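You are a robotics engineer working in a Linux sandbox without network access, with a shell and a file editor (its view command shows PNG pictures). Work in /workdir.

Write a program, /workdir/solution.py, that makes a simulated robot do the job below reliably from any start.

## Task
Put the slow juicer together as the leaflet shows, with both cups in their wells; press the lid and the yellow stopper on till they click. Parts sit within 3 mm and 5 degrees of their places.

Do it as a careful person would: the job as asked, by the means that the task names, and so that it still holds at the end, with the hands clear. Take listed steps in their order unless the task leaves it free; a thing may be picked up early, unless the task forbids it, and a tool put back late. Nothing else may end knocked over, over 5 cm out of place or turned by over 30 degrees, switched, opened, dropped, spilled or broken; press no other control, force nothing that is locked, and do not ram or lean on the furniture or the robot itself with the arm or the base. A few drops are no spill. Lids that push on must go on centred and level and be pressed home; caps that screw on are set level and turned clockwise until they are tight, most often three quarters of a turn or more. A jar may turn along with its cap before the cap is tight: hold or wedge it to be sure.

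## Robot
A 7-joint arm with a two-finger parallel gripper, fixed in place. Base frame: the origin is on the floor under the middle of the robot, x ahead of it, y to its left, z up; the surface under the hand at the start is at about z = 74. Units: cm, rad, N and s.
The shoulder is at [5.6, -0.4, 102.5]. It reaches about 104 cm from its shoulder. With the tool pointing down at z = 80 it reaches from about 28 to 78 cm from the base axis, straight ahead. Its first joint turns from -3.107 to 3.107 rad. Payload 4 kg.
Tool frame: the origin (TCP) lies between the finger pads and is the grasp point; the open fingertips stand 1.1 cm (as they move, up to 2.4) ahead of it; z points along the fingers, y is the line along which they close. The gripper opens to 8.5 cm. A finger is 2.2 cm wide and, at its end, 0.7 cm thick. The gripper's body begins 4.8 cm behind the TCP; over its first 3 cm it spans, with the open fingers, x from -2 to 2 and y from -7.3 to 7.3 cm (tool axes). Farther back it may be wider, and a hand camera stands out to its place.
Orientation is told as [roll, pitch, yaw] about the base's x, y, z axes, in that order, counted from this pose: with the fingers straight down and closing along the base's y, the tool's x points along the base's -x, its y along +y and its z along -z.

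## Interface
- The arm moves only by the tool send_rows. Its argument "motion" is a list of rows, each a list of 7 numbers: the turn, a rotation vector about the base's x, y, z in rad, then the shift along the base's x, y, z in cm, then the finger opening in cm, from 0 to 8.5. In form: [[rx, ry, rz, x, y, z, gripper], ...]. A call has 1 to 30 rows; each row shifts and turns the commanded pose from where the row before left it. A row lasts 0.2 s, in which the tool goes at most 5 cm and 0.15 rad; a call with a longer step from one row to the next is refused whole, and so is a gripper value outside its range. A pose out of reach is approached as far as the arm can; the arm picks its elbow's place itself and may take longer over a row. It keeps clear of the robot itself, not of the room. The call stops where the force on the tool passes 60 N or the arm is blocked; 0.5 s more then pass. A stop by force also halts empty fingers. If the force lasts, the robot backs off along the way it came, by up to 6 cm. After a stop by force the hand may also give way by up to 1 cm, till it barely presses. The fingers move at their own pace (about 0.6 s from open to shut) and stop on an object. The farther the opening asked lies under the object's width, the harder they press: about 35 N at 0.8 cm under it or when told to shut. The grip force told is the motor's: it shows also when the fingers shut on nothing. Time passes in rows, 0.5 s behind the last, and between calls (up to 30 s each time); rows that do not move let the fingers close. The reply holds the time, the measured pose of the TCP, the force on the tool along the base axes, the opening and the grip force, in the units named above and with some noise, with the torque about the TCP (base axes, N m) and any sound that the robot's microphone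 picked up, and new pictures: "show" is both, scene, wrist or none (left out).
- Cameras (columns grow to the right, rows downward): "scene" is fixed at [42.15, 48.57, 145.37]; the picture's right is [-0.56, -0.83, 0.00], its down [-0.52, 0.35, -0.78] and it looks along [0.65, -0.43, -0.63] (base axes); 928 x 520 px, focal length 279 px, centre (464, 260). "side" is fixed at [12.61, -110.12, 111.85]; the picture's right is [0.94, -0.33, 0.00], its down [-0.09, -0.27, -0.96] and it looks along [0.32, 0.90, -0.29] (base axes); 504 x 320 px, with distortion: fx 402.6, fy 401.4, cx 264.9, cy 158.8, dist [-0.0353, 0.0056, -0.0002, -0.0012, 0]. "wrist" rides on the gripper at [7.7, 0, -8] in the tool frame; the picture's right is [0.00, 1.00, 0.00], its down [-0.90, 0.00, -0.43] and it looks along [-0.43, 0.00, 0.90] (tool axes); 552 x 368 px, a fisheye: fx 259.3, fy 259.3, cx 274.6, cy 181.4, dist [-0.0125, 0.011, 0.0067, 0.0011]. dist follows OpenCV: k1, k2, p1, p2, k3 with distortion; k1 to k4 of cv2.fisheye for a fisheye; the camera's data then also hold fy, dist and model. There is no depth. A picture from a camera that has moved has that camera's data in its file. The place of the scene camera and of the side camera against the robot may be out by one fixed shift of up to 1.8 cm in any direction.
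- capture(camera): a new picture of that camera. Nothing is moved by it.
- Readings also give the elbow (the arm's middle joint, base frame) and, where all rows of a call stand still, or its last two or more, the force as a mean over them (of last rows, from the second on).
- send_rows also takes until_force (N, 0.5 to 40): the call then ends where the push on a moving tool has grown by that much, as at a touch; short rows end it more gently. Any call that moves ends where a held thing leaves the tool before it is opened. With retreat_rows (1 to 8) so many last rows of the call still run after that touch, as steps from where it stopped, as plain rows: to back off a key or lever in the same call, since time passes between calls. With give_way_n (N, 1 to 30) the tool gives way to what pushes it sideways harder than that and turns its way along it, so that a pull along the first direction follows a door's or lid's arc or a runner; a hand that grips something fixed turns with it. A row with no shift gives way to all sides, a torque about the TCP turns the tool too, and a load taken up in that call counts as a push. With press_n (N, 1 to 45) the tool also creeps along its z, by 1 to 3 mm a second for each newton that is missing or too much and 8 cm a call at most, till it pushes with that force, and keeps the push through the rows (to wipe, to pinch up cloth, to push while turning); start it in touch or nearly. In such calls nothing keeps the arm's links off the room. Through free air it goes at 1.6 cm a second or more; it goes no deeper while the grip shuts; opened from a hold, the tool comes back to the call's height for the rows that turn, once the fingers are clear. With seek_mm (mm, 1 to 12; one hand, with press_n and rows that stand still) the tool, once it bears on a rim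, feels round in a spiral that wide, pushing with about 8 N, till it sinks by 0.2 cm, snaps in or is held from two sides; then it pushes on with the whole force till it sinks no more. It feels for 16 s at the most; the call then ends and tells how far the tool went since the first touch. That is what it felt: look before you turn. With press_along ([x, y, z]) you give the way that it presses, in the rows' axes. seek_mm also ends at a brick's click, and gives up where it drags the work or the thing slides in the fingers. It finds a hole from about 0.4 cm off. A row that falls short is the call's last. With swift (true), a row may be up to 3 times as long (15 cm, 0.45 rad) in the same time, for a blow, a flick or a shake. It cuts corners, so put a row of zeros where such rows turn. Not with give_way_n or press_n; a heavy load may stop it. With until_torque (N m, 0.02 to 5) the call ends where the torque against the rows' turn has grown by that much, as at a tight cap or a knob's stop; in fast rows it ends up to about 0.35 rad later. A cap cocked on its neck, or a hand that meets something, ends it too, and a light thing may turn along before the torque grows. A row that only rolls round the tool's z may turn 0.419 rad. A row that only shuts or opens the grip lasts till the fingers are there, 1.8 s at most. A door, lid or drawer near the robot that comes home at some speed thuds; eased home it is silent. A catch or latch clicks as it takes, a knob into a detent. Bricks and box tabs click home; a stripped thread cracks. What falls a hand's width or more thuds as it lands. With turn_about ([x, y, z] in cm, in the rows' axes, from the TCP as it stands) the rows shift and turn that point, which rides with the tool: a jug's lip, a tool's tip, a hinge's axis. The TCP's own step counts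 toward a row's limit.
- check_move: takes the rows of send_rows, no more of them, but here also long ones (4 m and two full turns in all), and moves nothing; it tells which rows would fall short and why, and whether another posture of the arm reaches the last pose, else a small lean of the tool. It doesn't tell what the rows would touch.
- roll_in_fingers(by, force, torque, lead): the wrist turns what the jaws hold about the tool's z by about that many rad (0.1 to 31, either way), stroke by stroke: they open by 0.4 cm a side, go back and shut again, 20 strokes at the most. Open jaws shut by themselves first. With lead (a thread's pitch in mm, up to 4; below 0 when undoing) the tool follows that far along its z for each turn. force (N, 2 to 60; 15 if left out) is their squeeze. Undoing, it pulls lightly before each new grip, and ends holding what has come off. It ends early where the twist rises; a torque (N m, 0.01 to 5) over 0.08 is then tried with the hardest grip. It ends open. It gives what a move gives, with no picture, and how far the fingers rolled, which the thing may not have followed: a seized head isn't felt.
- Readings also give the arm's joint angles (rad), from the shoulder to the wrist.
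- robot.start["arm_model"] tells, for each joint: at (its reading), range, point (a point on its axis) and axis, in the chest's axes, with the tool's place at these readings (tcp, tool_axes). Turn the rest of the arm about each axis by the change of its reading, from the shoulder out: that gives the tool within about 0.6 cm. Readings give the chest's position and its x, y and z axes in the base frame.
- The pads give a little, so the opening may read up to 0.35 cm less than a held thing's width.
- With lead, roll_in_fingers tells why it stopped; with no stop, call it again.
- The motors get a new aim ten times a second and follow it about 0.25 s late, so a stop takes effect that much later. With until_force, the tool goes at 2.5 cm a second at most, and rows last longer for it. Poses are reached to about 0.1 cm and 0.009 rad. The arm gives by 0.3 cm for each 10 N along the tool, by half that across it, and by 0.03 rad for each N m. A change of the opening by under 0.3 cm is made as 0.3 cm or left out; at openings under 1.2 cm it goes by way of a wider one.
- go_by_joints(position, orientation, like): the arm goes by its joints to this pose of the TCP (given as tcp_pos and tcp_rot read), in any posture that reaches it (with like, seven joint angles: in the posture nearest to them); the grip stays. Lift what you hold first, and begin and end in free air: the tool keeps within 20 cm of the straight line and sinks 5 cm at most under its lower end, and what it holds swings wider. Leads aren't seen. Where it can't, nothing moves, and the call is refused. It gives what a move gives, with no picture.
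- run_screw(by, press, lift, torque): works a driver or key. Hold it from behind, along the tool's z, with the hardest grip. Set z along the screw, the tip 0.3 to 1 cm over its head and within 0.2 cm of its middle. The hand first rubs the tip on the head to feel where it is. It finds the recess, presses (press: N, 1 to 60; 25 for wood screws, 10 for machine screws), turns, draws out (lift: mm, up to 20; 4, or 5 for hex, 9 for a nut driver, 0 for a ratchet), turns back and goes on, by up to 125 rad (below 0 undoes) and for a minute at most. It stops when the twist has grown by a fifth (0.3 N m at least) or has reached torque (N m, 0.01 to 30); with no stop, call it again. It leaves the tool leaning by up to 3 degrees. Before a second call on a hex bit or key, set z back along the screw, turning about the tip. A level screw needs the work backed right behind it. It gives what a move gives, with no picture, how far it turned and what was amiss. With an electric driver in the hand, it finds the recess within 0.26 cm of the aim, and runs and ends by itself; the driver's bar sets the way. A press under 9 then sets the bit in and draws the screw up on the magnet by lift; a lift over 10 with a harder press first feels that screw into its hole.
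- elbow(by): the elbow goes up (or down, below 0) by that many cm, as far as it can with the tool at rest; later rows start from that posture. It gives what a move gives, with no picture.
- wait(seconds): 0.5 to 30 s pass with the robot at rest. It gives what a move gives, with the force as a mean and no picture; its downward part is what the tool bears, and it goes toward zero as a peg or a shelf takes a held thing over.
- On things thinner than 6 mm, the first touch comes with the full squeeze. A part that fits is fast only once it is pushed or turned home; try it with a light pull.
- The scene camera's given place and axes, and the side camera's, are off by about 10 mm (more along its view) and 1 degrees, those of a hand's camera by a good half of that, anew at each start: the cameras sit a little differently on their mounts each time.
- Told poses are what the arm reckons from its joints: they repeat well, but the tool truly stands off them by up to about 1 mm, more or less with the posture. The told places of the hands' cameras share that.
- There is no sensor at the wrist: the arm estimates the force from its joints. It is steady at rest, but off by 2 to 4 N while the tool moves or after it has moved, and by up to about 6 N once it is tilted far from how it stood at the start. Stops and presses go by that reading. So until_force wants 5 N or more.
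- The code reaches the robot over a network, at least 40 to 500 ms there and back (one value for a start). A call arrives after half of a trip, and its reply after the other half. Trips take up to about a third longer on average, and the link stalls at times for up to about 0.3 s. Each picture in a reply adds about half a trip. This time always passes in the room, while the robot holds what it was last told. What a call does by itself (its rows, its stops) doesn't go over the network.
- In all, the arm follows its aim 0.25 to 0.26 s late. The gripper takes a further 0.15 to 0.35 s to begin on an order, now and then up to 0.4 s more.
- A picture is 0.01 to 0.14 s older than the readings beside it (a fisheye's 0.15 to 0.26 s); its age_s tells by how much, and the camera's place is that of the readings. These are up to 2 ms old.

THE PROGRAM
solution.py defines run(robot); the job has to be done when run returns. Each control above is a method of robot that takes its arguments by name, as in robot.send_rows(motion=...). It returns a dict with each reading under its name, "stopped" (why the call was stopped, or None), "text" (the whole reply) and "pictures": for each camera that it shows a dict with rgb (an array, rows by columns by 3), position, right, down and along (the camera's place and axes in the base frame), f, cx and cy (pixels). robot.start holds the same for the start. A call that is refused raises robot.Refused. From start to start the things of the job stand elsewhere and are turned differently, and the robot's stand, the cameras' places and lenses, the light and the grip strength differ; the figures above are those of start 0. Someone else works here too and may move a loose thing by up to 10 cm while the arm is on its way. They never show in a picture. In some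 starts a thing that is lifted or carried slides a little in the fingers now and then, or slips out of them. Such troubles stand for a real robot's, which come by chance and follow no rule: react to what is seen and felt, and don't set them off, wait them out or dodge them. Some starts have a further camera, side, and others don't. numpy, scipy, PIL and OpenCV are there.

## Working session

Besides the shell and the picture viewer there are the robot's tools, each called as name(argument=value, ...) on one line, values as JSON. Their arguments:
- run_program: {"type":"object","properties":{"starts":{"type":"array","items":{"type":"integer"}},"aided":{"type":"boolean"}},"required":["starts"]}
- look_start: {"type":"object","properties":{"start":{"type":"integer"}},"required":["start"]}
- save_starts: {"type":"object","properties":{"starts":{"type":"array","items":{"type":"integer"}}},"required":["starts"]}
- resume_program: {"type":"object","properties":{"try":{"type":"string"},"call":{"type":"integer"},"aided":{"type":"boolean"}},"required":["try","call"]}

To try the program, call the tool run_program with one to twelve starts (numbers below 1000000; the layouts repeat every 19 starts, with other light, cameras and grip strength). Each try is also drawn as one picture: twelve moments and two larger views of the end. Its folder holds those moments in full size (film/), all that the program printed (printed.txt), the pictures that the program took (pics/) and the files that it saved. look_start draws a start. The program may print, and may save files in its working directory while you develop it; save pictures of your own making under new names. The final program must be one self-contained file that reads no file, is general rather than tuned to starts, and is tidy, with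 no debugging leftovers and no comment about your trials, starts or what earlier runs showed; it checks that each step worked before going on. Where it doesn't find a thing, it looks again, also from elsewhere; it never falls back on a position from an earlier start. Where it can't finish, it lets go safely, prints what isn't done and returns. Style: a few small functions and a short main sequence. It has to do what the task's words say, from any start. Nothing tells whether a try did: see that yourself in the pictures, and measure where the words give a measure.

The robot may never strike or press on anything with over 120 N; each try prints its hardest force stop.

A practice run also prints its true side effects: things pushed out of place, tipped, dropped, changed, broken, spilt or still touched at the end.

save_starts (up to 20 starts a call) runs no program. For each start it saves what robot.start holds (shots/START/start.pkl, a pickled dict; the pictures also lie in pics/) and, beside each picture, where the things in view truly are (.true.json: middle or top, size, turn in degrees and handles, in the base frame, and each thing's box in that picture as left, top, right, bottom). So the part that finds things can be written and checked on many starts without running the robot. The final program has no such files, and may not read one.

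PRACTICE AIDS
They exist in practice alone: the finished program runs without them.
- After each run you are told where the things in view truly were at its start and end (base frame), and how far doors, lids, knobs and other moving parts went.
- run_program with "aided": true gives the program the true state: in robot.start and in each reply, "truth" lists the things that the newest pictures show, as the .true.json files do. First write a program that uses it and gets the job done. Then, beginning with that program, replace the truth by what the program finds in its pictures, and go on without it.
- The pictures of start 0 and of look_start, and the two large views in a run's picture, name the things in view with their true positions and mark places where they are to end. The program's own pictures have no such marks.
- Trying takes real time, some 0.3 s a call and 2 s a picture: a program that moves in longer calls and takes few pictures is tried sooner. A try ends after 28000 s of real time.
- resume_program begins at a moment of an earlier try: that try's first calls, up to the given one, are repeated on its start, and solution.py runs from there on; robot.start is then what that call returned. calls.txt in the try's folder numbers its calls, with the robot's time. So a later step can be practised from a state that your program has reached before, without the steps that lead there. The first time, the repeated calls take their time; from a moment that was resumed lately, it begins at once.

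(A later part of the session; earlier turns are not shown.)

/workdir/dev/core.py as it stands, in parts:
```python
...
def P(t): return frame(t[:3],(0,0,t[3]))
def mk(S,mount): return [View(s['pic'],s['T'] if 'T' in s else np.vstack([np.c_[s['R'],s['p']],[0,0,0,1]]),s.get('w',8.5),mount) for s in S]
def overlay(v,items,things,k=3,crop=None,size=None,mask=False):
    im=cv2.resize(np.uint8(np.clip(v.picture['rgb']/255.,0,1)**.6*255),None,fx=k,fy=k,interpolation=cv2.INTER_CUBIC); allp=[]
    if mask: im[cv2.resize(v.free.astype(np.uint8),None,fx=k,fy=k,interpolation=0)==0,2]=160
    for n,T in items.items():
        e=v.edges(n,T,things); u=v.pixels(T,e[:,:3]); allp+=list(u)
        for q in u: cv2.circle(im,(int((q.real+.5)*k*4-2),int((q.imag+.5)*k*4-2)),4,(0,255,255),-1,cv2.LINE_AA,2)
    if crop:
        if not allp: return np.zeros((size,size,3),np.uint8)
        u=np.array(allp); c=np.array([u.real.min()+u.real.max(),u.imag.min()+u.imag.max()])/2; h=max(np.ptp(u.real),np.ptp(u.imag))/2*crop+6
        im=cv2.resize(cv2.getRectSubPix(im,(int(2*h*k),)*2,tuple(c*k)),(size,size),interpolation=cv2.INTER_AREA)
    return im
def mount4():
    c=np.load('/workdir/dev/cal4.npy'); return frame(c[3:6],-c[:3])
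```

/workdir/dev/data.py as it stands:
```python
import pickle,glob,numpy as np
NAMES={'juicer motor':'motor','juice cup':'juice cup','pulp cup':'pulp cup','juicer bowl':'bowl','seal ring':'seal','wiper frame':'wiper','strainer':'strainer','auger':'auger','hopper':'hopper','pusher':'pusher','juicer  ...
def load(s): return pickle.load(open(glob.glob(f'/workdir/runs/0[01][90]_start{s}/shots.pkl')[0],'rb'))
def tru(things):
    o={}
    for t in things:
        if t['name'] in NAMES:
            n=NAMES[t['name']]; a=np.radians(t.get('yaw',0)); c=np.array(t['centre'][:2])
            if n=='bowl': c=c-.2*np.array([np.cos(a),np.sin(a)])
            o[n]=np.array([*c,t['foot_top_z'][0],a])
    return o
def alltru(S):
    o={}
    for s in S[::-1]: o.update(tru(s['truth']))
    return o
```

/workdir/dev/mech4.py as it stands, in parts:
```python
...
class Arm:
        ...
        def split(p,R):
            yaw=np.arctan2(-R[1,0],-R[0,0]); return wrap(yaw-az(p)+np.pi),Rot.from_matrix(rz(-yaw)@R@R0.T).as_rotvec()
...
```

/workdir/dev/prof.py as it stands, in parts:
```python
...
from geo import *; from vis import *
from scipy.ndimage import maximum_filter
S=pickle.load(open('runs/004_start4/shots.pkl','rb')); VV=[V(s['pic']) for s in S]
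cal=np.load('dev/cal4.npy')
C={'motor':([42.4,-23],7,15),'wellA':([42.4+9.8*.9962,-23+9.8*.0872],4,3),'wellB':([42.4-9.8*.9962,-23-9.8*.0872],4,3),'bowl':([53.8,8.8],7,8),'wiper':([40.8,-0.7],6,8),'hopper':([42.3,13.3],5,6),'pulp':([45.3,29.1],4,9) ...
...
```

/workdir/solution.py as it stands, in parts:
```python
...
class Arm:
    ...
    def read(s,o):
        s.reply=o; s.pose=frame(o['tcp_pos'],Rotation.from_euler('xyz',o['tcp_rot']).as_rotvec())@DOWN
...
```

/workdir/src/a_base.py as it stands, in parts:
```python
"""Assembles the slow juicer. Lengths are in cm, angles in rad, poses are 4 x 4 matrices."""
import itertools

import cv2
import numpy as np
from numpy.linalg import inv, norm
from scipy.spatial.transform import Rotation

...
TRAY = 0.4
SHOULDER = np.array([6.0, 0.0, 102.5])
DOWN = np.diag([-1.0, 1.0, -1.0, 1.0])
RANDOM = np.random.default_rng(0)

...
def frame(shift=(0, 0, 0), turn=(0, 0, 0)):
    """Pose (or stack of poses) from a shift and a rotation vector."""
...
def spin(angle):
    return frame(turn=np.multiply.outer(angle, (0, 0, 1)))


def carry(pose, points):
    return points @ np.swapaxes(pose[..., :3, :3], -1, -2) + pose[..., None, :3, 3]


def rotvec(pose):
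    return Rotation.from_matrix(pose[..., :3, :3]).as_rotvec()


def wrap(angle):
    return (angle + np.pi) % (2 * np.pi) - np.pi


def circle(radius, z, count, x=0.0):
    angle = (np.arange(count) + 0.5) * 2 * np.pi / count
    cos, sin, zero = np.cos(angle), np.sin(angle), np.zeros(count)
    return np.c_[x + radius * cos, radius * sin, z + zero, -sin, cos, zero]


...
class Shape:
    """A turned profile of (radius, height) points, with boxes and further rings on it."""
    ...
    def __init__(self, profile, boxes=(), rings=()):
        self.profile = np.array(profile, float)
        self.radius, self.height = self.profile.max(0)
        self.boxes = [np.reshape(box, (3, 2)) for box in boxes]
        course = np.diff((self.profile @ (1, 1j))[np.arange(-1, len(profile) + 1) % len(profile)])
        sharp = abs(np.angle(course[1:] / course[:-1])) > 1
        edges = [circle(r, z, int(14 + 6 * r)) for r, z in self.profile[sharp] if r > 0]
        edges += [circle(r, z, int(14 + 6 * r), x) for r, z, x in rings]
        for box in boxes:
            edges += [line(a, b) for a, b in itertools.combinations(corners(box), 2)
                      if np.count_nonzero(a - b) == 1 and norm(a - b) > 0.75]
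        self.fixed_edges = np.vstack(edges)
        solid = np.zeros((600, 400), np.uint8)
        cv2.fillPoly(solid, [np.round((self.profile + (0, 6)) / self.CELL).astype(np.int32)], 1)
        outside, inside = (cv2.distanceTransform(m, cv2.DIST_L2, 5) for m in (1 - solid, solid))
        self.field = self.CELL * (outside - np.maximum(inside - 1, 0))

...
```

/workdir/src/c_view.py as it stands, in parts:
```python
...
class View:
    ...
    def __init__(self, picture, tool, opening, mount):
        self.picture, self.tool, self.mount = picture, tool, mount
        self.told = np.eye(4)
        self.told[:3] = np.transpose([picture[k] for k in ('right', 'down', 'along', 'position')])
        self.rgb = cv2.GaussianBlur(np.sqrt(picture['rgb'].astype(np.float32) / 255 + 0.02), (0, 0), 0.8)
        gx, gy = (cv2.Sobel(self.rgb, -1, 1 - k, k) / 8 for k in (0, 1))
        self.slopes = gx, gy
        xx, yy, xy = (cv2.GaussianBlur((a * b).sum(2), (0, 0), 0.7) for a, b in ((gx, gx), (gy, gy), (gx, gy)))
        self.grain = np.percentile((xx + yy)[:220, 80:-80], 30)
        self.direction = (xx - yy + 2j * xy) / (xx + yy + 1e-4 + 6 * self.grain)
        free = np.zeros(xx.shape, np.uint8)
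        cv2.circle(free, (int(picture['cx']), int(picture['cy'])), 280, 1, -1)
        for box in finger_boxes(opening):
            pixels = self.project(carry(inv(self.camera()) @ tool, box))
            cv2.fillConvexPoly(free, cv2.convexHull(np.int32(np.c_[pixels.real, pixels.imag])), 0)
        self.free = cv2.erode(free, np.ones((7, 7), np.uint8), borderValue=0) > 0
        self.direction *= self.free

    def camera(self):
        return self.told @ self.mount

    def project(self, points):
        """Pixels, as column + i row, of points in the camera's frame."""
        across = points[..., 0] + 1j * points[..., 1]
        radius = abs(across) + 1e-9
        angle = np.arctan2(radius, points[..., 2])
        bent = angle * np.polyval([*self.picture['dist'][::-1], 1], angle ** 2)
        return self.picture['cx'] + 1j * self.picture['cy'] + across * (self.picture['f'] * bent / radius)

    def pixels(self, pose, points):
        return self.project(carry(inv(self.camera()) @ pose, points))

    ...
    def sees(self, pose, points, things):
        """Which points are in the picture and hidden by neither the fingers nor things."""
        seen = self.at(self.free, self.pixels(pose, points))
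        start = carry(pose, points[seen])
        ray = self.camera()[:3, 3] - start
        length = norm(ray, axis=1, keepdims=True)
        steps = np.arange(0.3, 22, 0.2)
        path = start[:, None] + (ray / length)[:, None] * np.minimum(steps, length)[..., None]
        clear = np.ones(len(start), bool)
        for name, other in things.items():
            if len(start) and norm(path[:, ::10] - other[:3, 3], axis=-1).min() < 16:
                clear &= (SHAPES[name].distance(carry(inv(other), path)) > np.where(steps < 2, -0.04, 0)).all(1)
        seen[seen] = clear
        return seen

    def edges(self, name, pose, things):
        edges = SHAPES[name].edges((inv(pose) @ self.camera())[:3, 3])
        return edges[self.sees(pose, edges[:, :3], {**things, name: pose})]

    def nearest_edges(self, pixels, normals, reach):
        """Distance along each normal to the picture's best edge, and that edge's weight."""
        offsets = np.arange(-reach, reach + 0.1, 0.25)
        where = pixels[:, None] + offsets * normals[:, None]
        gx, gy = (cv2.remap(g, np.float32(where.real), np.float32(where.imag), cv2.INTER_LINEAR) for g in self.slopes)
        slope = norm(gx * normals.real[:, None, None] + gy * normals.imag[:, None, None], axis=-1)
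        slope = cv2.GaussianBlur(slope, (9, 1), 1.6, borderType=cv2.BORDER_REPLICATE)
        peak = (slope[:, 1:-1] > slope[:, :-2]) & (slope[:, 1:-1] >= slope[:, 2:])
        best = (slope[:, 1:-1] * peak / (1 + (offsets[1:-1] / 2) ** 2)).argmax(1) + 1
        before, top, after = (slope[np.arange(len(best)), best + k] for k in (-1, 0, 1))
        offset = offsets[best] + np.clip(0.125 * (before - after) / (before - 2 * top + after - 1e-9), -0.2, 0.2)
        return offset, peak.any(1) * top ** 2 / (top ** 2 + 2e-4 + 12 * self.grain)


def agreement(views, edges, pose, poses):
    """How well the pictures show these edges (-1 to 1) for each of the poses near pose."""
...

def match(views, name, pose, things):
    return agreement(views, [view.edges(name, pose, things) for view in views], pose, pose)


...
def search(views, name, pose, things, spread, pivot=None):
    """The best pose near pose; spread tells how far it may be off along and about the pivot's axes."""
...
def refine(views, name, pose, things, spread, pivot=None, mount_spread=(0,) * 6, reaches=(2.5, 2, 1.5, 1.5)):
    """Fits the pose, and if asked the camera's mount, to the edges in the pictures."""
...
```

```bash
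cd /workdir; cat > /tmp/t.py <<'E'
exec(open('/workdir/dev/core.py').read())
M=pickle.load(open('dev/mounts.pkl','rb'))
def skin(n):
    p=SHAPES[n].profile; q=np.roll(p,-1,0)
    return np.vstack([circle(*(a+(b-a)*t),int(2+(a[0]+b[0])*norm(b-a)/4))[:,:3] for a,b in zip(p,q) if a[0]+b[0]>0 for t in (.3,.7)])
def feat(v,n,T,things):
    p=skin(n); k=v.sees(T,p,things)
    if k.sum()<3: return None
    c=v.at(v.rgb,v.pixels(T,p[k])); c=c/np.median(v.rgb[:220,80:-80].reshape(-1,3),0).mean()
    L=c.mean(1); return np.median(np.c_[(c[:,0]-c[:,1])/L,(c[:,1]-c[:,2])/L,L],0)
R={n:[] for n in SHAPES}; Q={n:[] for n in SHAPES}
for s in range(19,38):
    S=load(s); V=mk(S,M[s]); things={n:P(t) for n,t in alltru(S[:5]).items()}
    for n,T in things.items():
        f=[x for v in V[:5] if (x:=feat(v,n,T,things)) is not None]; R[n].append(np.median(f,0))
        sp=[.15,.15,0,0,0,.02]; T=search(V[:5],n,T,things,sp); Q[n].append(match(V[:5],n,T,things))
np.set_printoptions(precision=2,suppress=True,linewidth=200)
for n in R: print('%-10s'%n,np.min(R[n],0),np.mean(R[n],0),np.max(R[n],0),'match %.2f %.2f'%(min(Q[n]),np.mean(Q[n])))
print('close')
S=pickle.load(open('/workdir/runs/004_start4/shots.pkl','rb')); V=mk(S,mount4()); things={n:P(t) for n,t in alltru(load(23)).items()}
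for n,T in things.items(): print('%-10s'%n,*[feat(v,n,T,things) for v,s in zip(V,S) if s['tag']==n.split()[0]])
E
time python3 /tmp/t.py
```

```text
motor      [ 0.34 -0.03  0.77] [0.42 0.   0.82] [0.49 0.03 0.89] match 0.67 0.72
pulp cup   [-0.1   0.02  0.6 ] [0.03 0.05 0.65] [0.1  0.09 0.74] match 0.71 0.79
juice cup  [-0.01 -0.02  1.08] [0.02 0.01 1.14] [0.04 0.03 1.21] match 0.61 0.65
bowl       [-0.02 -0.    0.91] [0.   0.02 0.98] [0.02 0.03 1.08] match 0.49 0.57
stopper    [-0.01  0.13  1.09] [0.01 0.24 1.21] [0.04 0.35 1.34] match 0.50 0.60
seal       [0.11 0.1  1.  ] [0.17 0.14 1.07] [0.23 0.2  1.14] match 0.63 0.69
wiper      [-0.26  0.14  0.85] [-0.2   0.2   0.97] [-0.14  0.26  1.2 ] match 0.51 0.57
strainer   [-0.06 -0.08  0.73] [-0.04 -0.05  0.83] [ 0.   -0.03  0.88] match 0.66 0.72
auger      [0.2  0.08 0.74] [0.23 0.13 0.79] [0.27 0.17 0.82] match 0.58 0.67
lid        [-0.01 -0.04  0.87] [ 0.01 -0.02  0.94] [0.03 0.02 1.06] match 0.61 0.69
hopper     [-0.01  0.01  0.6 ] [0.02 0.03 0.65] [0.05 0.05 0.76] match 0.71 0.81
pusher     [-0.02  0.    1.15] [-0.    0.02  1.22] [0.02 0.04 1.38] match 0.40 0.53
close
motor      [0.42 0.05 0.68] [0.07 0.01 1.12] [0.43 0.06 0.68] [0.36 0.05 0.76] [0.51 0.01 0.81]
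juice cup  [0.07 0.06 0.79] [0.06 0.06 0.95] [0.07 0.07 0.91] [0.05 0.05 0.81] [0.05 0.04 1.09]
pulp cup   [0.07 0.04 0.57] [0.05 0.04 0.54] [0.09 0.07 0.57] [0.08 0.07 0.68] [0.11 0.11 0.74]
bowl       [0.02 0.04 0.81] [0.02 0.03 0.92] [0.03 0.04 0.68] [0.02 0.03 0.88] [0.02 0.03 0.99]
seal       [0.54 0.4  0.55] [0.3  0.19 0.91] [0.46 0.37 0.78] [0.46 0.38 0.65] [0.29 0.25 0.94]
wiper      [-0.27  0.33  0.76] [-0.28  0.27  0.69] [-0.36  0.41  0.64] [-0.27  0.32  0.77] [-0.33  0.39  0.76]
strainer   [-0.03 -0.03  0.53] [-0.06 -0.05  0.65] [-0.01 -0.04  0.63] [-0.01 -0.04  0.55] [ 0.01 -0.01  0.72]
auger      [0.17 0.06 0.57] [0.26 0.15 0.6 ] [0.19 0.07 0.55] [0.2  0.11 0.56] [0.23 0.13 0.78]
hopper     [0.06 0.05 0.49] [0.05 0.04 0.55] [0.08 0.08 0.4 ] [0.05 0.05 0.66] [0.04 0.04 0.69]
pusher     [0.09 0.11 0.84] [0.08 0.1  1.07] [0.11 0.12 0.86] [0.08 0.1  0.88] [0.01 0.02 1.17]
lid        [0.07 0.02 0.72] [0.07 0.02 0.72] [0.07 0.03 0.77] [0.05 0.03 0.73] [ 0.03 -0.02  0.81]
stopper    [0.22 0.69 0.67] [0.05 0.43 1.18] [0.19 0.65 1.06] [0.24 0.82 0.69] [0.03 0.32 1.38]
real	0m39.291s
user	0m38.713s
sys	0m0.760s
```

```bash
cd /workdir; python3 - <<'E'
s=open('src/a_base.py').read()
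s=s.replace("import itertools\n","import itertools\nfrom dataclasses import dataclass\n")
s=s.replace("""        solid = np.zeros(""","""        self.skin = np.vstack([circle(*(a + share * (b - a)), int(2 + (a[0] + b[0]) * norm(b - a) / 4))[:, :3]
                               for a, b in zip(self.profile, np.roll(self.profile, -1, 0)) for share in (0.3, 0.7)])
        self.hull = np.vstack([self.fixed_edges[::2, :3], self.skin[::2]])
        solid = np.zeros(""")
s=s.replace("from scipy.spatial","from scipy.ndimage import maximum_filter\nfrom scipy.optimize import least_squares\nfrom scipy.spatial")
open('src/a_base.py','w').write(s)
E
cat > src/b_shapes.py <<'E'
# ---------------------------------------------------------------- the juicer

@dataclass
class Part:
    shape: Shape
    rim: tuple                # radius and height of the ring that shows best from above
    colour: tuple             # least and most of red over green, green over blue, and brightness
    seat: tuple = (0, 0)      # its place in the motor's frame: x and z
    grip: tuple = (0, 0, 0)   # fingertips' distance from its axis, their height, the lean of its wall
    width: float = 0          # what the fingers close on
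    opening: float = 0        # opening to take it and to let go of it
    turns: int = 0            # in how many ways it fits about its axis; 0 for any
    clicks: bool = False
    soft: bool = False


CUP = Shape([(0, 0), (2.57, 0.1), (2.89, 8), (2.57, 8), (2.36, 0.4), (0, 0.4)])
POSTS = [(4.65, 5.05, -0.45, 0.45, 0.7, 4.6), (-5.05, -4.65, -0.45, 0.45, 0.7, 4.6),
         (-0.45, 0.45, 4.65, 5.05, 0.7, 4.6), (-0.45, 0.45, -5.05, -4.65, 0.7, 4.6)]
PARTS = {  # in the leaflet's order
    'motor': Part(
        Shape([(0, 0.5), (5.85, 0.5), (6, 1.2), (6, 5.3), (5.3, 10), (0.5, 10), (0.5, 13.7), (0.3, 13.9), (0, 13.9)],
              [(-13.2, 13.2, -6.2, 6.2, 0.49, 0.5), (-0.46, 0.46, 3.54, 4.46, 10, 10.65),
               (-1.07, 1.07, -4.46, -3.54, 10, 10.65)], [(2.95, 1.2, 9.7), (2.95, 1.2, -9.7)]),
        (5.3, 10), (0.2, 0.8, -0.1, 0.1, 0.4, 1.2), turns=1),
    'pulp cup': Part(
        CUP, (2.89, 8), (-0.12, 0.13, -0.05, 0.13, 0, 0.76), (-9.7, 0.8), (0, 5.3, 0), 5.65, 8),
    'juice cup': Part(
        CUP, (2.89, 8), (-0.06, 0.09, -0.05, 0.09, 0.85, 2), (9.7, 0.8), (0, 5.3, 0), 5.65, 8),
    'bowl': Part(
        Shape([(0, 0), (5.86, 0.1), (5.9, 6), (5.5, 5.9), (5.5, 1.3), (1, 1.3), (1, 2.2), (0.58, 2.2), (0, 0.1)],
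              [(5.8, 9.4, -1.25, 1.25, 1.9, 2.6), (-9, -5.8, -1.58, 1.58, 2.7, 3.4)], [(0.6, 3.4, 7.98)]),
        (5.9, 6), (-0.06, 0.07, -0.04, 0.07, 0.65, 1.3), (0, 10), (5.7, 3.5, 0), 0.5, 3, turns=1),
    'stopper': Part(
        Shape([(0, 0), (1.12, 0), (1.12, 1.93), (0, 2)]),
        (1.12, 1.93), (-0.05, 0.25, 0.14, 1, 0.6, 2), (7.98, 12.6), (0, 0.5, 0), 2.24, 4, clicks=True, soft=True),
    'seal': Part(
        Shape([(1.04, 0.1), (1.88, 0), (1.89, 1.05), (1.04, 1)]),
        (1.89, 1.05), (0.11, 0.7, 0.09, 0.5, 0.5, 1.4), (0, 11.3), (0, 0.2, 0), 3.75, 4.8, soft=True),
    'wiper': Part(
        Shape([(4.65, 4.6), (5.05, 4.6), (5.05, 5.8), (4.65, 5.8)], POSTS, [(4.65, 0.65, 0), (5.38, 0.68, 0)]),
        (5.05, 5.8), (-0.5, -0.12, 0.12, 0.5, 0.5, 1.4), (0, 11.3), (4.85, 4.85, 0), 0.4, 2, turns=4),
    'strainer': Part(
        Shape([(2.95, 0), (3.3, 0), (4.3, 5.2), (4.55, 5.2), (4.55, 6.9), (4.05, 6.9), (4.05, 5.2)],
              rings=[(4.05, 5.2, 0)]),
        (4.55, 6.9), (-0.12, 0.09, -0.12, 0.09, 0.45, 0.95), (0, 11.3), (4.3, 5.95, 0), 0.6, 2),
    'auger': Part(
        Shape([(0, 0), (2.6, 0.1), (2.55, 3.8), (1.55, 6), (1.55, 7.35), (0, 7.35)]),
        (1.55, 7.35), (0.15, 0.35, 0.04, 0.22, 0.45, 0.9), (0, 11.3), (0, 6, 0), 3.15, 5),
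    'lid': Part(
        Shape([(6, 0), (6.36, 0), (6.4, 1.3), (5.8, 1.35), (5.8, 4.7), (2.2, 4.7), (2.2, 7.8), (1.68, 7.8),
               (1.68, 4.3), (5.5, 4.3)]),
        (5.8, 4.7), (-0.05, 0.1, -0.07, 0.07, 0.65, 1.3), (0, 15.1), (0, 5.1, 0), 4.35, 6.5, clicks=True),
    'hopper': Part(
        Shape([(2.25, 0), (2.67, 0), (2.67, 1.75), (4.39, 3.6), (4.08, 3.6), (2.25, 1.8), (1.68, 1.77), (2.25, 1.4)],
              rings=[(2.25, 1.8, 0), (4.08, 3.6, 0)]),
        (4.39, 3.6), (-0.06, 0.1, -0.04, 0.1, 0, 0.8), (0, 21.5), (3.05, 2.35, 0.77), 0.4, 2),
    'pusher': Part(
        Shape([(0, 0), (1.58, 0.2), (1.58, 4.4), (2.1, 4.4), (2.1, 4.8), (1.3, 5.2), (1.29, 7.95), (0, 8.2)]),
        (2.1, 4.8), (-0.05, 0.13, -0.03, 0.14, 0.85, 2), (0, 18.9), (0, 5.7, 0), 2.6, 4.5),
}


def seat(name):
    x, z = PARTS[name].seat
    return frame((x, 0, z))


E
python3 - <<'E'
s=open('/workdir/src/c_view.py').read()
s=s.replace("SHAPES[name]","PARTS[name].shape")
old=s[s.index("    def edges(self, name, pose, things):"):s.index("    def nearest_edges")]
s=s.replace(old,'''    def edges(self, group, pose, things):
        """The visible edges of a group of parts (name: place in the group), in the group's frame."""
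        edges = []
        for name, place in group.items():
            own = PARTS[name].shape.edges((inv(pose @ place) @ self.camera())[:3, 3])
            edges.append(np.c_[carry(place, own[:, :3]), own[:, 3:] @ place[:3, :3].T])
        edges = np.vstack(edges)
        return edges[self.sees(pose, edges[:, :3], {**things, **{name: pose @ place for name, place in group.items()}})]

''')
s=s.replace("def match(views, name, pose, things):","def alone(name):\n    return {name: np.eye(4)}\n\n\ndef match(views, name, pose, things):")
s=s.replace("views, name, pose","views, group, pose").replace("view.edges(name, pose","view.edges(group, pose")
s+='''def colour_error(views, name, pose, things):
    """How far the colour of what stands at pose lies outside that of the part."""
    part = PARTS[name]
    rgb = np.vstack([view.at(view.rgb, view.pixels(pose, part.shape.skin[view.sees(pose, part.shape.skin, {**things, name: pose})]))
                     / view.brightness for view in views])
    if not len(rgb):
        return 0
    light = rgb.mean(1, keepdims=True)
    colour = np.median(np.c_[-np.diff(rgb) / light, light], 0)
    return abs(colour - np.clip(colour, part.colour[::2], part.colour[1::2])) @ (3, 3, 1.5)


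def rim_places(views, name, level, centre, radius):
    """Places on the table around centre where the pictures show a ring like the part's rim, best first."""
    step = np.mean([view.camera()[2, 3] - level for view in views]) / 100
    offsets = np.arange(-radius, radius, step)
    grid = np.dstack([*np.meshgrid(centre[0] + offsets, centre[1] + offsets), np.full((len(offsets),) * 2, level)])
    away = norm((grid - SHOULDER)[..., :2], axis=-1)
    within = (away > 22) & (away < 98)
    ring = np.float32(grid[within][:, None] + circle(*PARTS[name].rim, 14)[:, :3])
    total, count = 0, 8
    for view in views:
        pixels = view.pixels(np.eye(4), ring)
        course = np.roll(pixels, 1, 1) - np.roll(pixels, -1, 1)
        total = total - (view.at(view.direction, pixels) * course.conj() / course).real.sum(1)
        count = count + view.at(view.free, pixels).sum(1)
    score = np.zeros(within.shape)
    score[within] = total / count
    peaks = (score == maximum_filter(score, 5)) & (score > 0.15)
    return grid[peaks][np.argsort(-score[peaks])]


def best_turn(views, name, pose, things):
    """Turns a part that is not round about its axis to suit the pictures."""
    turns = PARTS[name].turns
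    if not turns:
        return pose
    options = pose @ spin(np.arange(0, 2 * np.pi / turns, 0.06))
    return max(options, key=lambda option: agreement(views, [PARTS[name].shape.fixed_edges] * len(views), option, option))


def locate(views, name, pose, things, spread):
    """Fits a standing part near pose; gives its pose and how sure that is."""
    spread = np.array([spread, spread, 0.15, 0, 0, 0.04 * bool(PARTS[name].turns)])
    pose = refine(views, alone(name), search(views, alone(name), pose, things, spread), things, spread)
    return pose, match(views, alone(name), pose, things) - colour_error(views, name, pose, things)


def overlap(name, pose, things):
    return any(PARTS[other].shape.radius + PARTS[name].shape.radius - 1 > norm((pose - at)[:2, 3])
               for other, at in things.items() if other != name)


def find(views, names, things, level, centre, radius):
    """Finds the named parts standing on the table, apart from each other and from the known things."""
    options = []
    for name in names:
        poses = [pose for pose in frame(rim_places(views, name, level + TRAY / 2, centre, radius)[:40])
                 if not overlap(name, pose, things)]
        poses.sort(key=lambda pose: colour_error(views, name, pose, {}) - match(views, alone(name), pose, {}))
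        options += [(name, *locate(views, name, best_turn(views, name, pose, things), things, 0.3)) for pose in poses[:3]]
    found = {}
    for name, pose, sure in sorted(options, key=lambda option: -option[2]):
        if sure > SURE and name not in found and not overlap(name, pose, found):
            found[name] = pose
    return found


'''
s=s.replace("        self.slopes = gx, gy\n","        self.slopes = gx, gy\n        self.brightness = np.median(self.rgb[:220, 80:-80], (0, 1)).mean()\n")
open('/workdir/src/c_view.py','w').write(s)
s=open('/workdir/src/a_base.py').read()
s=s.replace("RANDOM =","SURE = 0.33\nRANDOM =")
open('/workdir/src/a_base.py','w').write(s)
s=open('/workdir/dev/core.py').read()
s=s.replace("v.edges(n,T,things)","v.edges(alone(n),T,things)")
open('/workdir/dev/core.py','w').write(s)
E
cat > /tmp/t.py <<'E'
exec(open('/workdir/dev/core.py').read())
import time
M=pickle.load(open('dev/mounts.pkl','rb'))
_l=locate; log=[]
def locate(v,n,*a):
    r=_l(v,n,*a); log.append((n,*r)); return r
for s in map(int,sys.argv[1:]):
    S=load(s); V=mk(S[:5],M[s]); things={n:P(t) for n,t in alltru(S[:5]).items()}; t0=time.time(); log.clear()
    F=find(V,list(PARTS),{},74,SHOULDER,98)
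    print(s,round(time.time()-t0,1),end=' ')
    for n,T in things.items():
        good=max([q for m,p,q in log if m==n and norm((p-T)[:2,3])<1]+[-9]); bad=max([q for m,p,q in log if m==n and norm((p-T)[:2,3])>1]+[-9])
        e=norm((F[n]-T)[:3,3]) if n in F else 99; k=PARTS[n].turns; a=np.degrees(wrap(rotvec(inv(T)@F[n])[2]*k)/k) if k and n in F else 0
        print('%s %.2f/%.2f'%(n[:4],good,bad)+('' if e<.3 and abs(a)<3 else ' !!e%.1f a%d'%(e,a)),end='; ')
    print(flush=True)
E
export OMP_NUM_THREADS=1 OPENBLAS_NUM_THREADS=1; (python3 /tmp/t.py 19 20 21 22 23 24 25 26 27 28 > /tmp/o1 &  python3 /tmp/t.py 29 30 31 32 33 34 35 36 37 > /tmp/o2; wait); cat /tmp/o1 /tmp/o2
```

```text
19 24.5 moto 0.72/0.10; juic 0.58/0.49 !!e0.6 a0; pulp 0.80/0.47; bowl 0.56/0.28 !!e0.5 a0; seal 0.69/0.41 !!e0.5 a0; wipe 0.56/0.03 !!e0.3 a1; stra 0.74/0.57 !!e0.7 a0; auge 0.68/0.23 !!e0.6 a0; hopp 0.87/0.49; push 0.54/0.37 !!e0.6 a0; lid 0.66/0.33 !!e0.8 a0; stop 0.57/0.38 !!e0.4 a0; 
20 23.6 moto 0.70/-0.06 !!e0.4 a0; juic 0.62/0.47 !!e0.5 a0; pulp 0.77/0.25; bowl 0.57/0.34 !!e0.6 a2; seal 0.71/0.25; wipe 0.58/0.08 !!e0.4 a0; stra 0.73/0.44 !!e0.3 a0; auge 0.65/0.19 !!e0.4 a0; hopp 0.73/0.17 !!e0.4 a0; push 0.56/0.39; lid 0.69/0.32; stop 0.62/0.43; 
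21 25.3 moto 0.78/-0.30; juic 0.61/0.45; pulp 0.83/0.40; bowl 0.63/0.33; seal 0.65/0.28; wipe 0.60/0.02; stra 0.76/0.39; auge 0.66/0.13; hopp 0.84/0.40; push 0.55/0.38; lid 0.71/0.36; stop 0.49/0.43; 
22 22.8 moto 0.74/-0.10; juic 0.64/0.42 !!e0.4 a0; pulp 0.78/0.37; bowl 0.60/0.42 !!e0.4 a1; seal 0.72/0.28; wipe 0.58/-0.06; stra 0.77/0.52; auge 0.69/0.14; hopp 0.80/0.40 !!e0.3 a0; push 0.62/0.36; lid 0.73/0.35; stop 0.65/0.53; 
23 21.2 moto 0.70/-0.05; juic 0.57/0.41 !!e0.5 a0; pulp 0.69/0.45; bowl 0.50/0.26 !!e0.4 a3; seal 0.67/0.31 !!e0.4 a0; wipe 0.51/0.02 !!e0.5 a10; stra 0.71/0.54 !!e0.5 a0; auge 0.64/0.39 !!e0.6 a0; hopp 0.84/0.57 !!e0.4 a0; push 0.51/0.35 !!e0.6 a0; lid 0.58/0.33 !!e0.6 a0; stop 0.58/0.45 !!e0.4 a0; 
24 26.5 moto 0.73/-0.03; juic 0.68/0.48 !!e0.3 a0; pulp 0.73/0.49; bowl 0.58/0.32 !!e0.3 a2; seal 0.71/0.30; wipe 0.52/-0.00 !!e0.4 a0; stra 0.76/0.53; auge 0.68/0.38; hopp 0.83/0.45 !!e0.4 a0; push 0.53/0.47; lid 0.68/0.34; stop 0.62/0.41; 
25 27.1 moto 0.68/-0.20 !!e0.3 a1; juic 0.65/0.45 !!e0.4 a0; pulp 0.77/0.27 !!e0.4 a0; bowl 0.54/0.29 !!e0.6 a1; seal 0.64/0.26 !!e0.5 a0; wipe 0.50/0.04 !!e0.4 a5; stra 0.70/0.43 !!e0.6 a0; auge 0.57/0.15 !!e0.6 a0; hopp 0.74/0.33 !!e0.5 a0; push 0.50/0.32 !!e0.5 a0; lid 0.66/0.32 !!e1.0 a0; stop 0.48/0.43 !!e0.5 a0; 
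26 23.7 moto 0.70/0.15; juic 0.65/0.51 !!e0.4 a0; pulp 0.76/0.47 !!e0.4 a0; bowl 0.58/0.28 !!e0.4 a1; seal 0.76/0.29 !!e0.4 a0; wipe 0.49/-0.05; stra 0.73/0.65 !!e0.4 a0; auge 0.76/0.14 !!e0.3 a0; hopp 0.85/0.37; push 0.51/0.44; lid 0.68/0.33 !!e0.5 a0; stop 0.72/0.26; 
27 26.6 moto 0.74/-0.08; juic 0.63/0.50 !!e0.3 a0; pulp 0.83/0.38; bowl 0.62/0.28 !!e0.3 a2; seal 0.69/0.34 !!e0.4 a0; wipe 0.59/0.00; stra 0.74/0.38 !!e0.5 a0; auge 0.62/0.21 !!e0.4 a0; hopp 0.85/0.49; push 0.54/0.37; lid 0.64/0.35 !!e0.4 a0; stop 0.59/0.43 !!e0.4 a0; 
28 26.0 moto 0.65/-0.14; juic 0.66/0.45 !!e1.0 a0; pulp 0.73/0.47; bowl 0.56/0.32 !!e0.4 a0; seal 0.70/0.37 !!e0.4 a0; wipe 0.55/0.07 !!e0.5 a0; stra 0.73/0.60 !!e0.5 a0; auge 0.66/0.26 !!e0.5 a0; hopp 0.83/0.38; push 0.55/0.43 !!e0.5 a0; lid 0.63/0.31 !!e0.6 a0; stop 0.58/0.39 !!e0.5 a0; 
29 25.2 moto 0.69/-0.07; juic 0.63/0.43; pulp 0.79/0.34 !!e0.4 a0; bowl 0.57/0.28 !!e0.4 a0; seal 0.68/0.25; wipe 0.53/0.11; stra 0.73/0.30; auge 0.67/0.16; hopp 0.79/0.29 !!e0.3 a0; push 0.38/0.36; lid 0.68/0.31 !!e0.3 a0; stop 0.67/0.37; 
30 21.7 moto 0.70/0.11; juic 0.63/0.53; pulp 0.72/0.36 !!e0.3 a0; bowl 0.55/0.30; seal 0.72/0.52; wipe 0.54/-0.09; stra 0.72/0.49 !!e0.4 a0; auge 0.72/0.22; hopp 0.78/0.50; push 0.50/0.41; lid 0.64/0.28 !!e0.4 a0; stop 0.67/0.53; 
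31 23.9 moto 0.68/-0.15 !!e0.3 a0; juic 0.61/0.46 !!e0.4 a0; pulp 0.76/0.24 !!e0.4 a0; bowl 0.52/0.25 !!e0.4 a2; seal 0.65/0.41; wipe 0.55/0.03 !!e0.3 a0; stra 0.66/0.31 !!e0.3 a0; auge 0.55/0.21 !!e0.3 a0; hopp 0.70/0.40 !!e0.5 a0; push 0.50/0.35 !!e0.4 a0; lid 0.61/0.30 !!e0.5 a0; stop 0.55/0.48 !!e0.5 a0; 
32 24.4 moto 0.76/0.01; juic 0.65/0.59 !!e0.5 a0; pulp 0.69/0.49; bowl 0.61/0.27; seal 0.72/0.38 !!e0.5 a0; wipe 0.52/0.06 !!e0.3 a-16; stra 0.74/0.60 !!e0.5 a0; auge 0.70/0.29 !!e0.4 a0; hopp 0.87/0.55; push 0.61/0.40 !!e0.7 a0; lid 0.62/0.32 !!e0.6 a0; stop 0.57/0.47 !!e0.3 a0; 
33 23.2 moto 0.71/-0.11 !!e0.4 a0; juic 0.60/0.57 !!e0.4 a0; pulp 0.85/0.43; bowl 0.59/0.29 !!e0.4 a2; seal 0.60/0.28 !!e0.3 a0; wipe 0.58/0.00; stra 0.72/0.51 !!e0.6 a0; auge 0.63/0.04 !!e0.4 a0; hopp 0.84/0.41 !!e0.4 a0; push 0.60/0.61; lid 0.60/0.37 !!e0.4 a0; stop 0.61/0.35; 
34 27.0 moto 0.74/-0.03; juic 0.62/0.46 !!e0.3 a0; pulp 0.82/0.28; bowl 0.57/0.36 !!e0.5 a1; seal 0.66/0.24; wipe 0.58/0.04 !!e0.3 a0; stra 0.75/0.31 !!e0.4 a0; auge 0.64/0.16 !!e0.3 a0; hopp 0.75/0.38 !!e0.4 a0; push 0.48/0.35; lid 0.65/0.32 !!e0.3 a0; stop 0.45/0.29; 
35 22.3 moto 0.74/-0.10; juic 0.68/0.50; pulp 0.84/0.30 !!e0.3 a0; bowl 0.61/0.32; seal 0.69/0.22; wipe 0.56/0.04; stra 0.76/0.27; auge 0.67/0.18; hopp 0.80/0.35; push 0.57/0.39; lid 0.69/0.35; stop 0.57/0.48; 
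36 26.3 moto 0.74/-0.17; juic 0.66/0.68 !!e0.4 a0; pulp 0.83/0.34; bowl 0.59/0.32 !!e0.3 a1; seal 0.71/0.22; wipe 0.60/0.05; stra 0.73/0.30; auge 0.66/0.02 !!e0.3 a0; hopp 0.78/0.37; push 0.58/0.38; lid 0.66/0.34 !!e0.3 a0; stop 0.63/0.49; 
37 26.3 moto 0.76/-0.15; juic 0.70/0.50 !!e0.3 a0; pulp 0.83/0.27; bowl 0.61/0.29; seal 0.72/0.27; wipe 0.64/0.05; stra 0.72/0.27; auge 0.69/-0.01; hopp 0.78/0.29; push 0.59/0.36; lid 0.72/0.33; stop 0.65/0.51 !!e0.3 a0; 
```

```bash
cd /workdir; cat > /tmp/t.py <<'E'
exec(open('/workdir/dev/core.py').read())
M=pickle.load(open('dev/mounts.pkl','rb'))
np.set_printoptions(precision=3,suppress=True,linewidth=200)
for s in (19,25,28,31,32,35,21,23):
    S=load(s); V=mk(S,M[s]); obs=[]
    for i,(v,sh) in enumerate(zip(V,S)):
        things={n:P(t) for n,t in tru(sh['truth']).items()}
        for n,T in things.items():
            if n in('stopper','auger','pusher'): continue
            if len(v.edges(alone(n),T,things))<60: continue
            sp=[.4,.4,0,0,0,0]; T2=refine([v],alone(n),search([v],alone(n),T,things,sp),things,sp)
            if match([v],alone(n),T2,things)<.5: continue
            p=np.array([[0,0,PARTS[n].rim[1]*.8]]); obs.append((i,carry(T,p)[0],v.pixels(T2,p)[0]))
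    def f(x,k):
        d=[]
        for i,p,u in obs:
            v=V[i]; w=v.project(carry(inv(v.told@frame(x[:3],x[3:6])@(frame(turn=x[13+3*i:16+3*i]) if k>2 else np.eye(4))),p[None]+x[9:12]))[0]; c=v.picture['cx']+1j*v.picture['cy']
            if k>0: w=c+(w-c)*(1+x[6]+(k>1)*x[12]*abs(w-c)**2/260**2)+(k>1)*(x[7]+1j*x[8])
            d.append(w-u)
        d=np.array(d); return np.r_[d.real,d.imag,x[:9]*.01,x[9:12]*3,x[12]*.1,x[13:]*100]
    print(s,'motor-only mount',M[s][:3,3],rotvec(M[s]),len(obs))
    for k in range(4):
        r=least_squares(f,np.zeros(43),args=(k,),loss='soft_l1',f_scale=.5); print('   ',k,'med %.2f'%np.median(abs(r.fun[:2*len(obs)])),r.x[:13], np.round(r.x[13:].std(),4))
E
python3 /tmp/t.py
```

```text
19 motor-only mount [ 0.143 -0.222  1.183] [ 0.002  0.001 -0.006] 54
    0 med 0.28 [ 0.073 -0.264  0.978 -0.001  0.001  0.002 -0.     0.    -0.    -0.065  0.06   0.044  0.   ] 0.0
    1 med 0.27 [ 0.089 -0.266  1.091 -0.001  0.001  0.002 -0.003  0.     0.    -0.063  0.06   0.048  0.   ] 0.0
    2 med 0.27 [ 0.079 -0.291  1.147  0.003 -0.004  0.001 -0.003 -1.231 -1.061 -0.069  0.063  0.031  0.   ] 0.0
    3 med 0.14 [ 0.1   -0.24   1.198  0.005 -0.006  0.001 -0.002 -1.752 -1.044 -0.014  0.012 -0.102  0.002] 0.0018
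25 motor-only mount [-0.28  -0.021  1.078] [-0.004 -0.001 -0.011] 55
    0 med 0.37 [-0.324 -0.041  1.038 -0.005 -0.001  0.001  0.    -0.     0.     0.037 -0.029  0.037  0.   ] 0.0
    1 med 0.39 [-0.32  -0.047  1.08  -0.005 -0.001  0.001 -0.001  0.     0.     0.039 -0.029  0.039  0.   ] 0.0
    2 med 0.36 [-0.343 -0.059  1.172 -0.002 -0.006  0.001 -0.004 -1.276 -0.589  0.041 -0.03   0.038  0.003] 0.0
    3 med 0.17 [-0.279 -0.074  1.013 -0.004 -0.006 -0.     0.001 -0.888 -0.121  0.078 -0.021  0.027  0.001] 0.0026
28 motor-only mount [ 0.576  0.002 -0.656] [-0.006  0.004  0.002] 51
    0 med 0.29 [ 0.583  0.002 -0.812 -0.008  0.001  0.01  -0.     0.    -0.    -0.134 -0.053  0.048  0.   ] 0.0
    1 med 0.27 [ 0.58   0.004 -0.833 -0.008  0.001  0.01   0.     0.    -0.    -0.134 -0.054  0.047  0.   ] 0.0
    2 med 0.26 [ 0.591 -0.006 -0.777 -0.005  0.001  0.01  -0.002  0.028 -0.619 -0.136 -0.058  0.05   0.001] 0.0
    3 med 0.14 [ 0.566  0.015 -0.763 -0.003 -0.     0.01   0.    -0.525 -0.749 -0.066 -0.072 -0.05   0.001] 0.0016
31 motor-only mount [-0.33   0.471  1.26 ] [-0.003  0.001 -0.   ] 58
    0 med 0.35 [-0.237  0.508  1.121 -0.003  0.    -0.008  0.     0.    -0.    -0.013  0.048  0.051  0.   ] 0.0
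    1 med 0.36 [-0.237  0.507  1.127 -0.003  0.    -0.008 -0.    -0.    -0.    -0.013  0.048  0.051  0.   ] 0.0
    2 med 0.33 [-0.274  0.506  1.099 -0.001 -0.007 -0.008  0.003 -1.976 -0.47  -0.021  0.046  0.025 -0.003] 0.0
    3 med 0.24 [-0.306  0.62   1.047 -0.004 -0.006 -0.008  0.002 -1.877  0.957 -0.021  0.082 -0.004  0.001] 0.0017
32 motor-only mount [-0.14   0.14   0.453] [-0.002 -0.001  0.005] 54
    0 med 0.39 [-0.234  0.127  0.343 -0.003  0.002  0.005  0.     0.    -0.    -0.088  0.062  0.132  0.   ] 0.0
    1 med 0.40 [-0.228  0.115  0.44  -0.003  0.002  0.005 -0.002 -0.    -0.    -0.087  0.059  0.142  0.   ] 0.0
    2 med 0.35 [-0.202  0.061  0.528  0.002  0.005  0.006 -0.003  0.991 -1.539 -0.089  0.047  0.108 -0.001] 0.0
    3 med 0.12 [-0.171  0.124  0.649  0.004  0.     0.006 -0.004  0.034 -1.082 -0.007  0.072 -0.06   0.003] 0.0024
35 motor-only mount [-0.438 -0.237 -0.528] [-0.002  0.006  0.001] 58
    0 med 0.26 [-0.431 -0.272 -0.596 -0.003  0.007 -0.002 -0.    -0.     0.    -0.07  -0.003  0.029  0.   ] 0.0
    1 med 0.27 [-0.429 -0.273 -0.536 -0.003  0.007 -0.002 -0.001 -0.    -0.    -0.066 -0.003  0.031  0.   ] 0.0
    2 med 0.26 [-0.445 -0.271 -0.543 -0.003  0.003 -0.002 -0.001 -1.103 -0.083 -0.069 -0.002  0.03  -0.001] 0.0
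    3 med 0.14 [-0.41  -0.24  -0.555 -0.     0.003 -0.002 -0.001 -0.914 -0.295 -0.019  0.054  0.021  0.001] 0.0014
21 motor-only mount [1.125 0.456 0.055] [-0.002  0.001 -0.016] 63
    0 med 0.17 [ 1.106  0.475 -0.029 -0.002  0.    -0.012  0.    -0.    -0.    -0.035 -0.023 -0.008  0.   ] 0.0
    1 med 0.16 [ 1.105  0.474  0.009 -0.002  0.    -0.012 -0.001 -0.     0.    -0.032 -0.023 -0.01   0.   ] 0.0
    2 med 0.16 [ 1.1    0.469  0.01  -0.001 -0.001 -0.012 -0.    -0.327 -0.312 -0.035 -0.024 -0.022 -0.001] 0.0
    3 med 0.10 [ 1.102  0.488 -0.001  0.001  0.002 -0.012 -0.001  0.533 -0.645  0.006  0.001  0.006  0.   ] 0.0009
23 motor-only mount [-0.213 -0.161  0.132] [0.001 0.005 0.014] 57
    0 med 0.40 [-0.254 -0.187 -0.086 -0.002  0.008  0.002 -0.    -0.     0.    -0.075  0.093  0.061  0.   ] 0.0
    1 med 0.40 [-0.246 -0.202  0.045 -0.002  0.008  0.002 -0.003  0.     0.    -0.073  0.092  0.057  0.   ] 0.0
    2 med 0.41 [-0.241 -0.205  0.052 -0.001  0.009  0.002 -0.003  0.323 -0.122 -0.073  0.091  0.053 -0.   ] 0.0
    3 med 0.13 [-0.224 -0.142  0.048  0.002  0.004  0.003 -0.002 -1.051 -0.441 -0.045  0.017 -0.03   0.002] 0.0019
```

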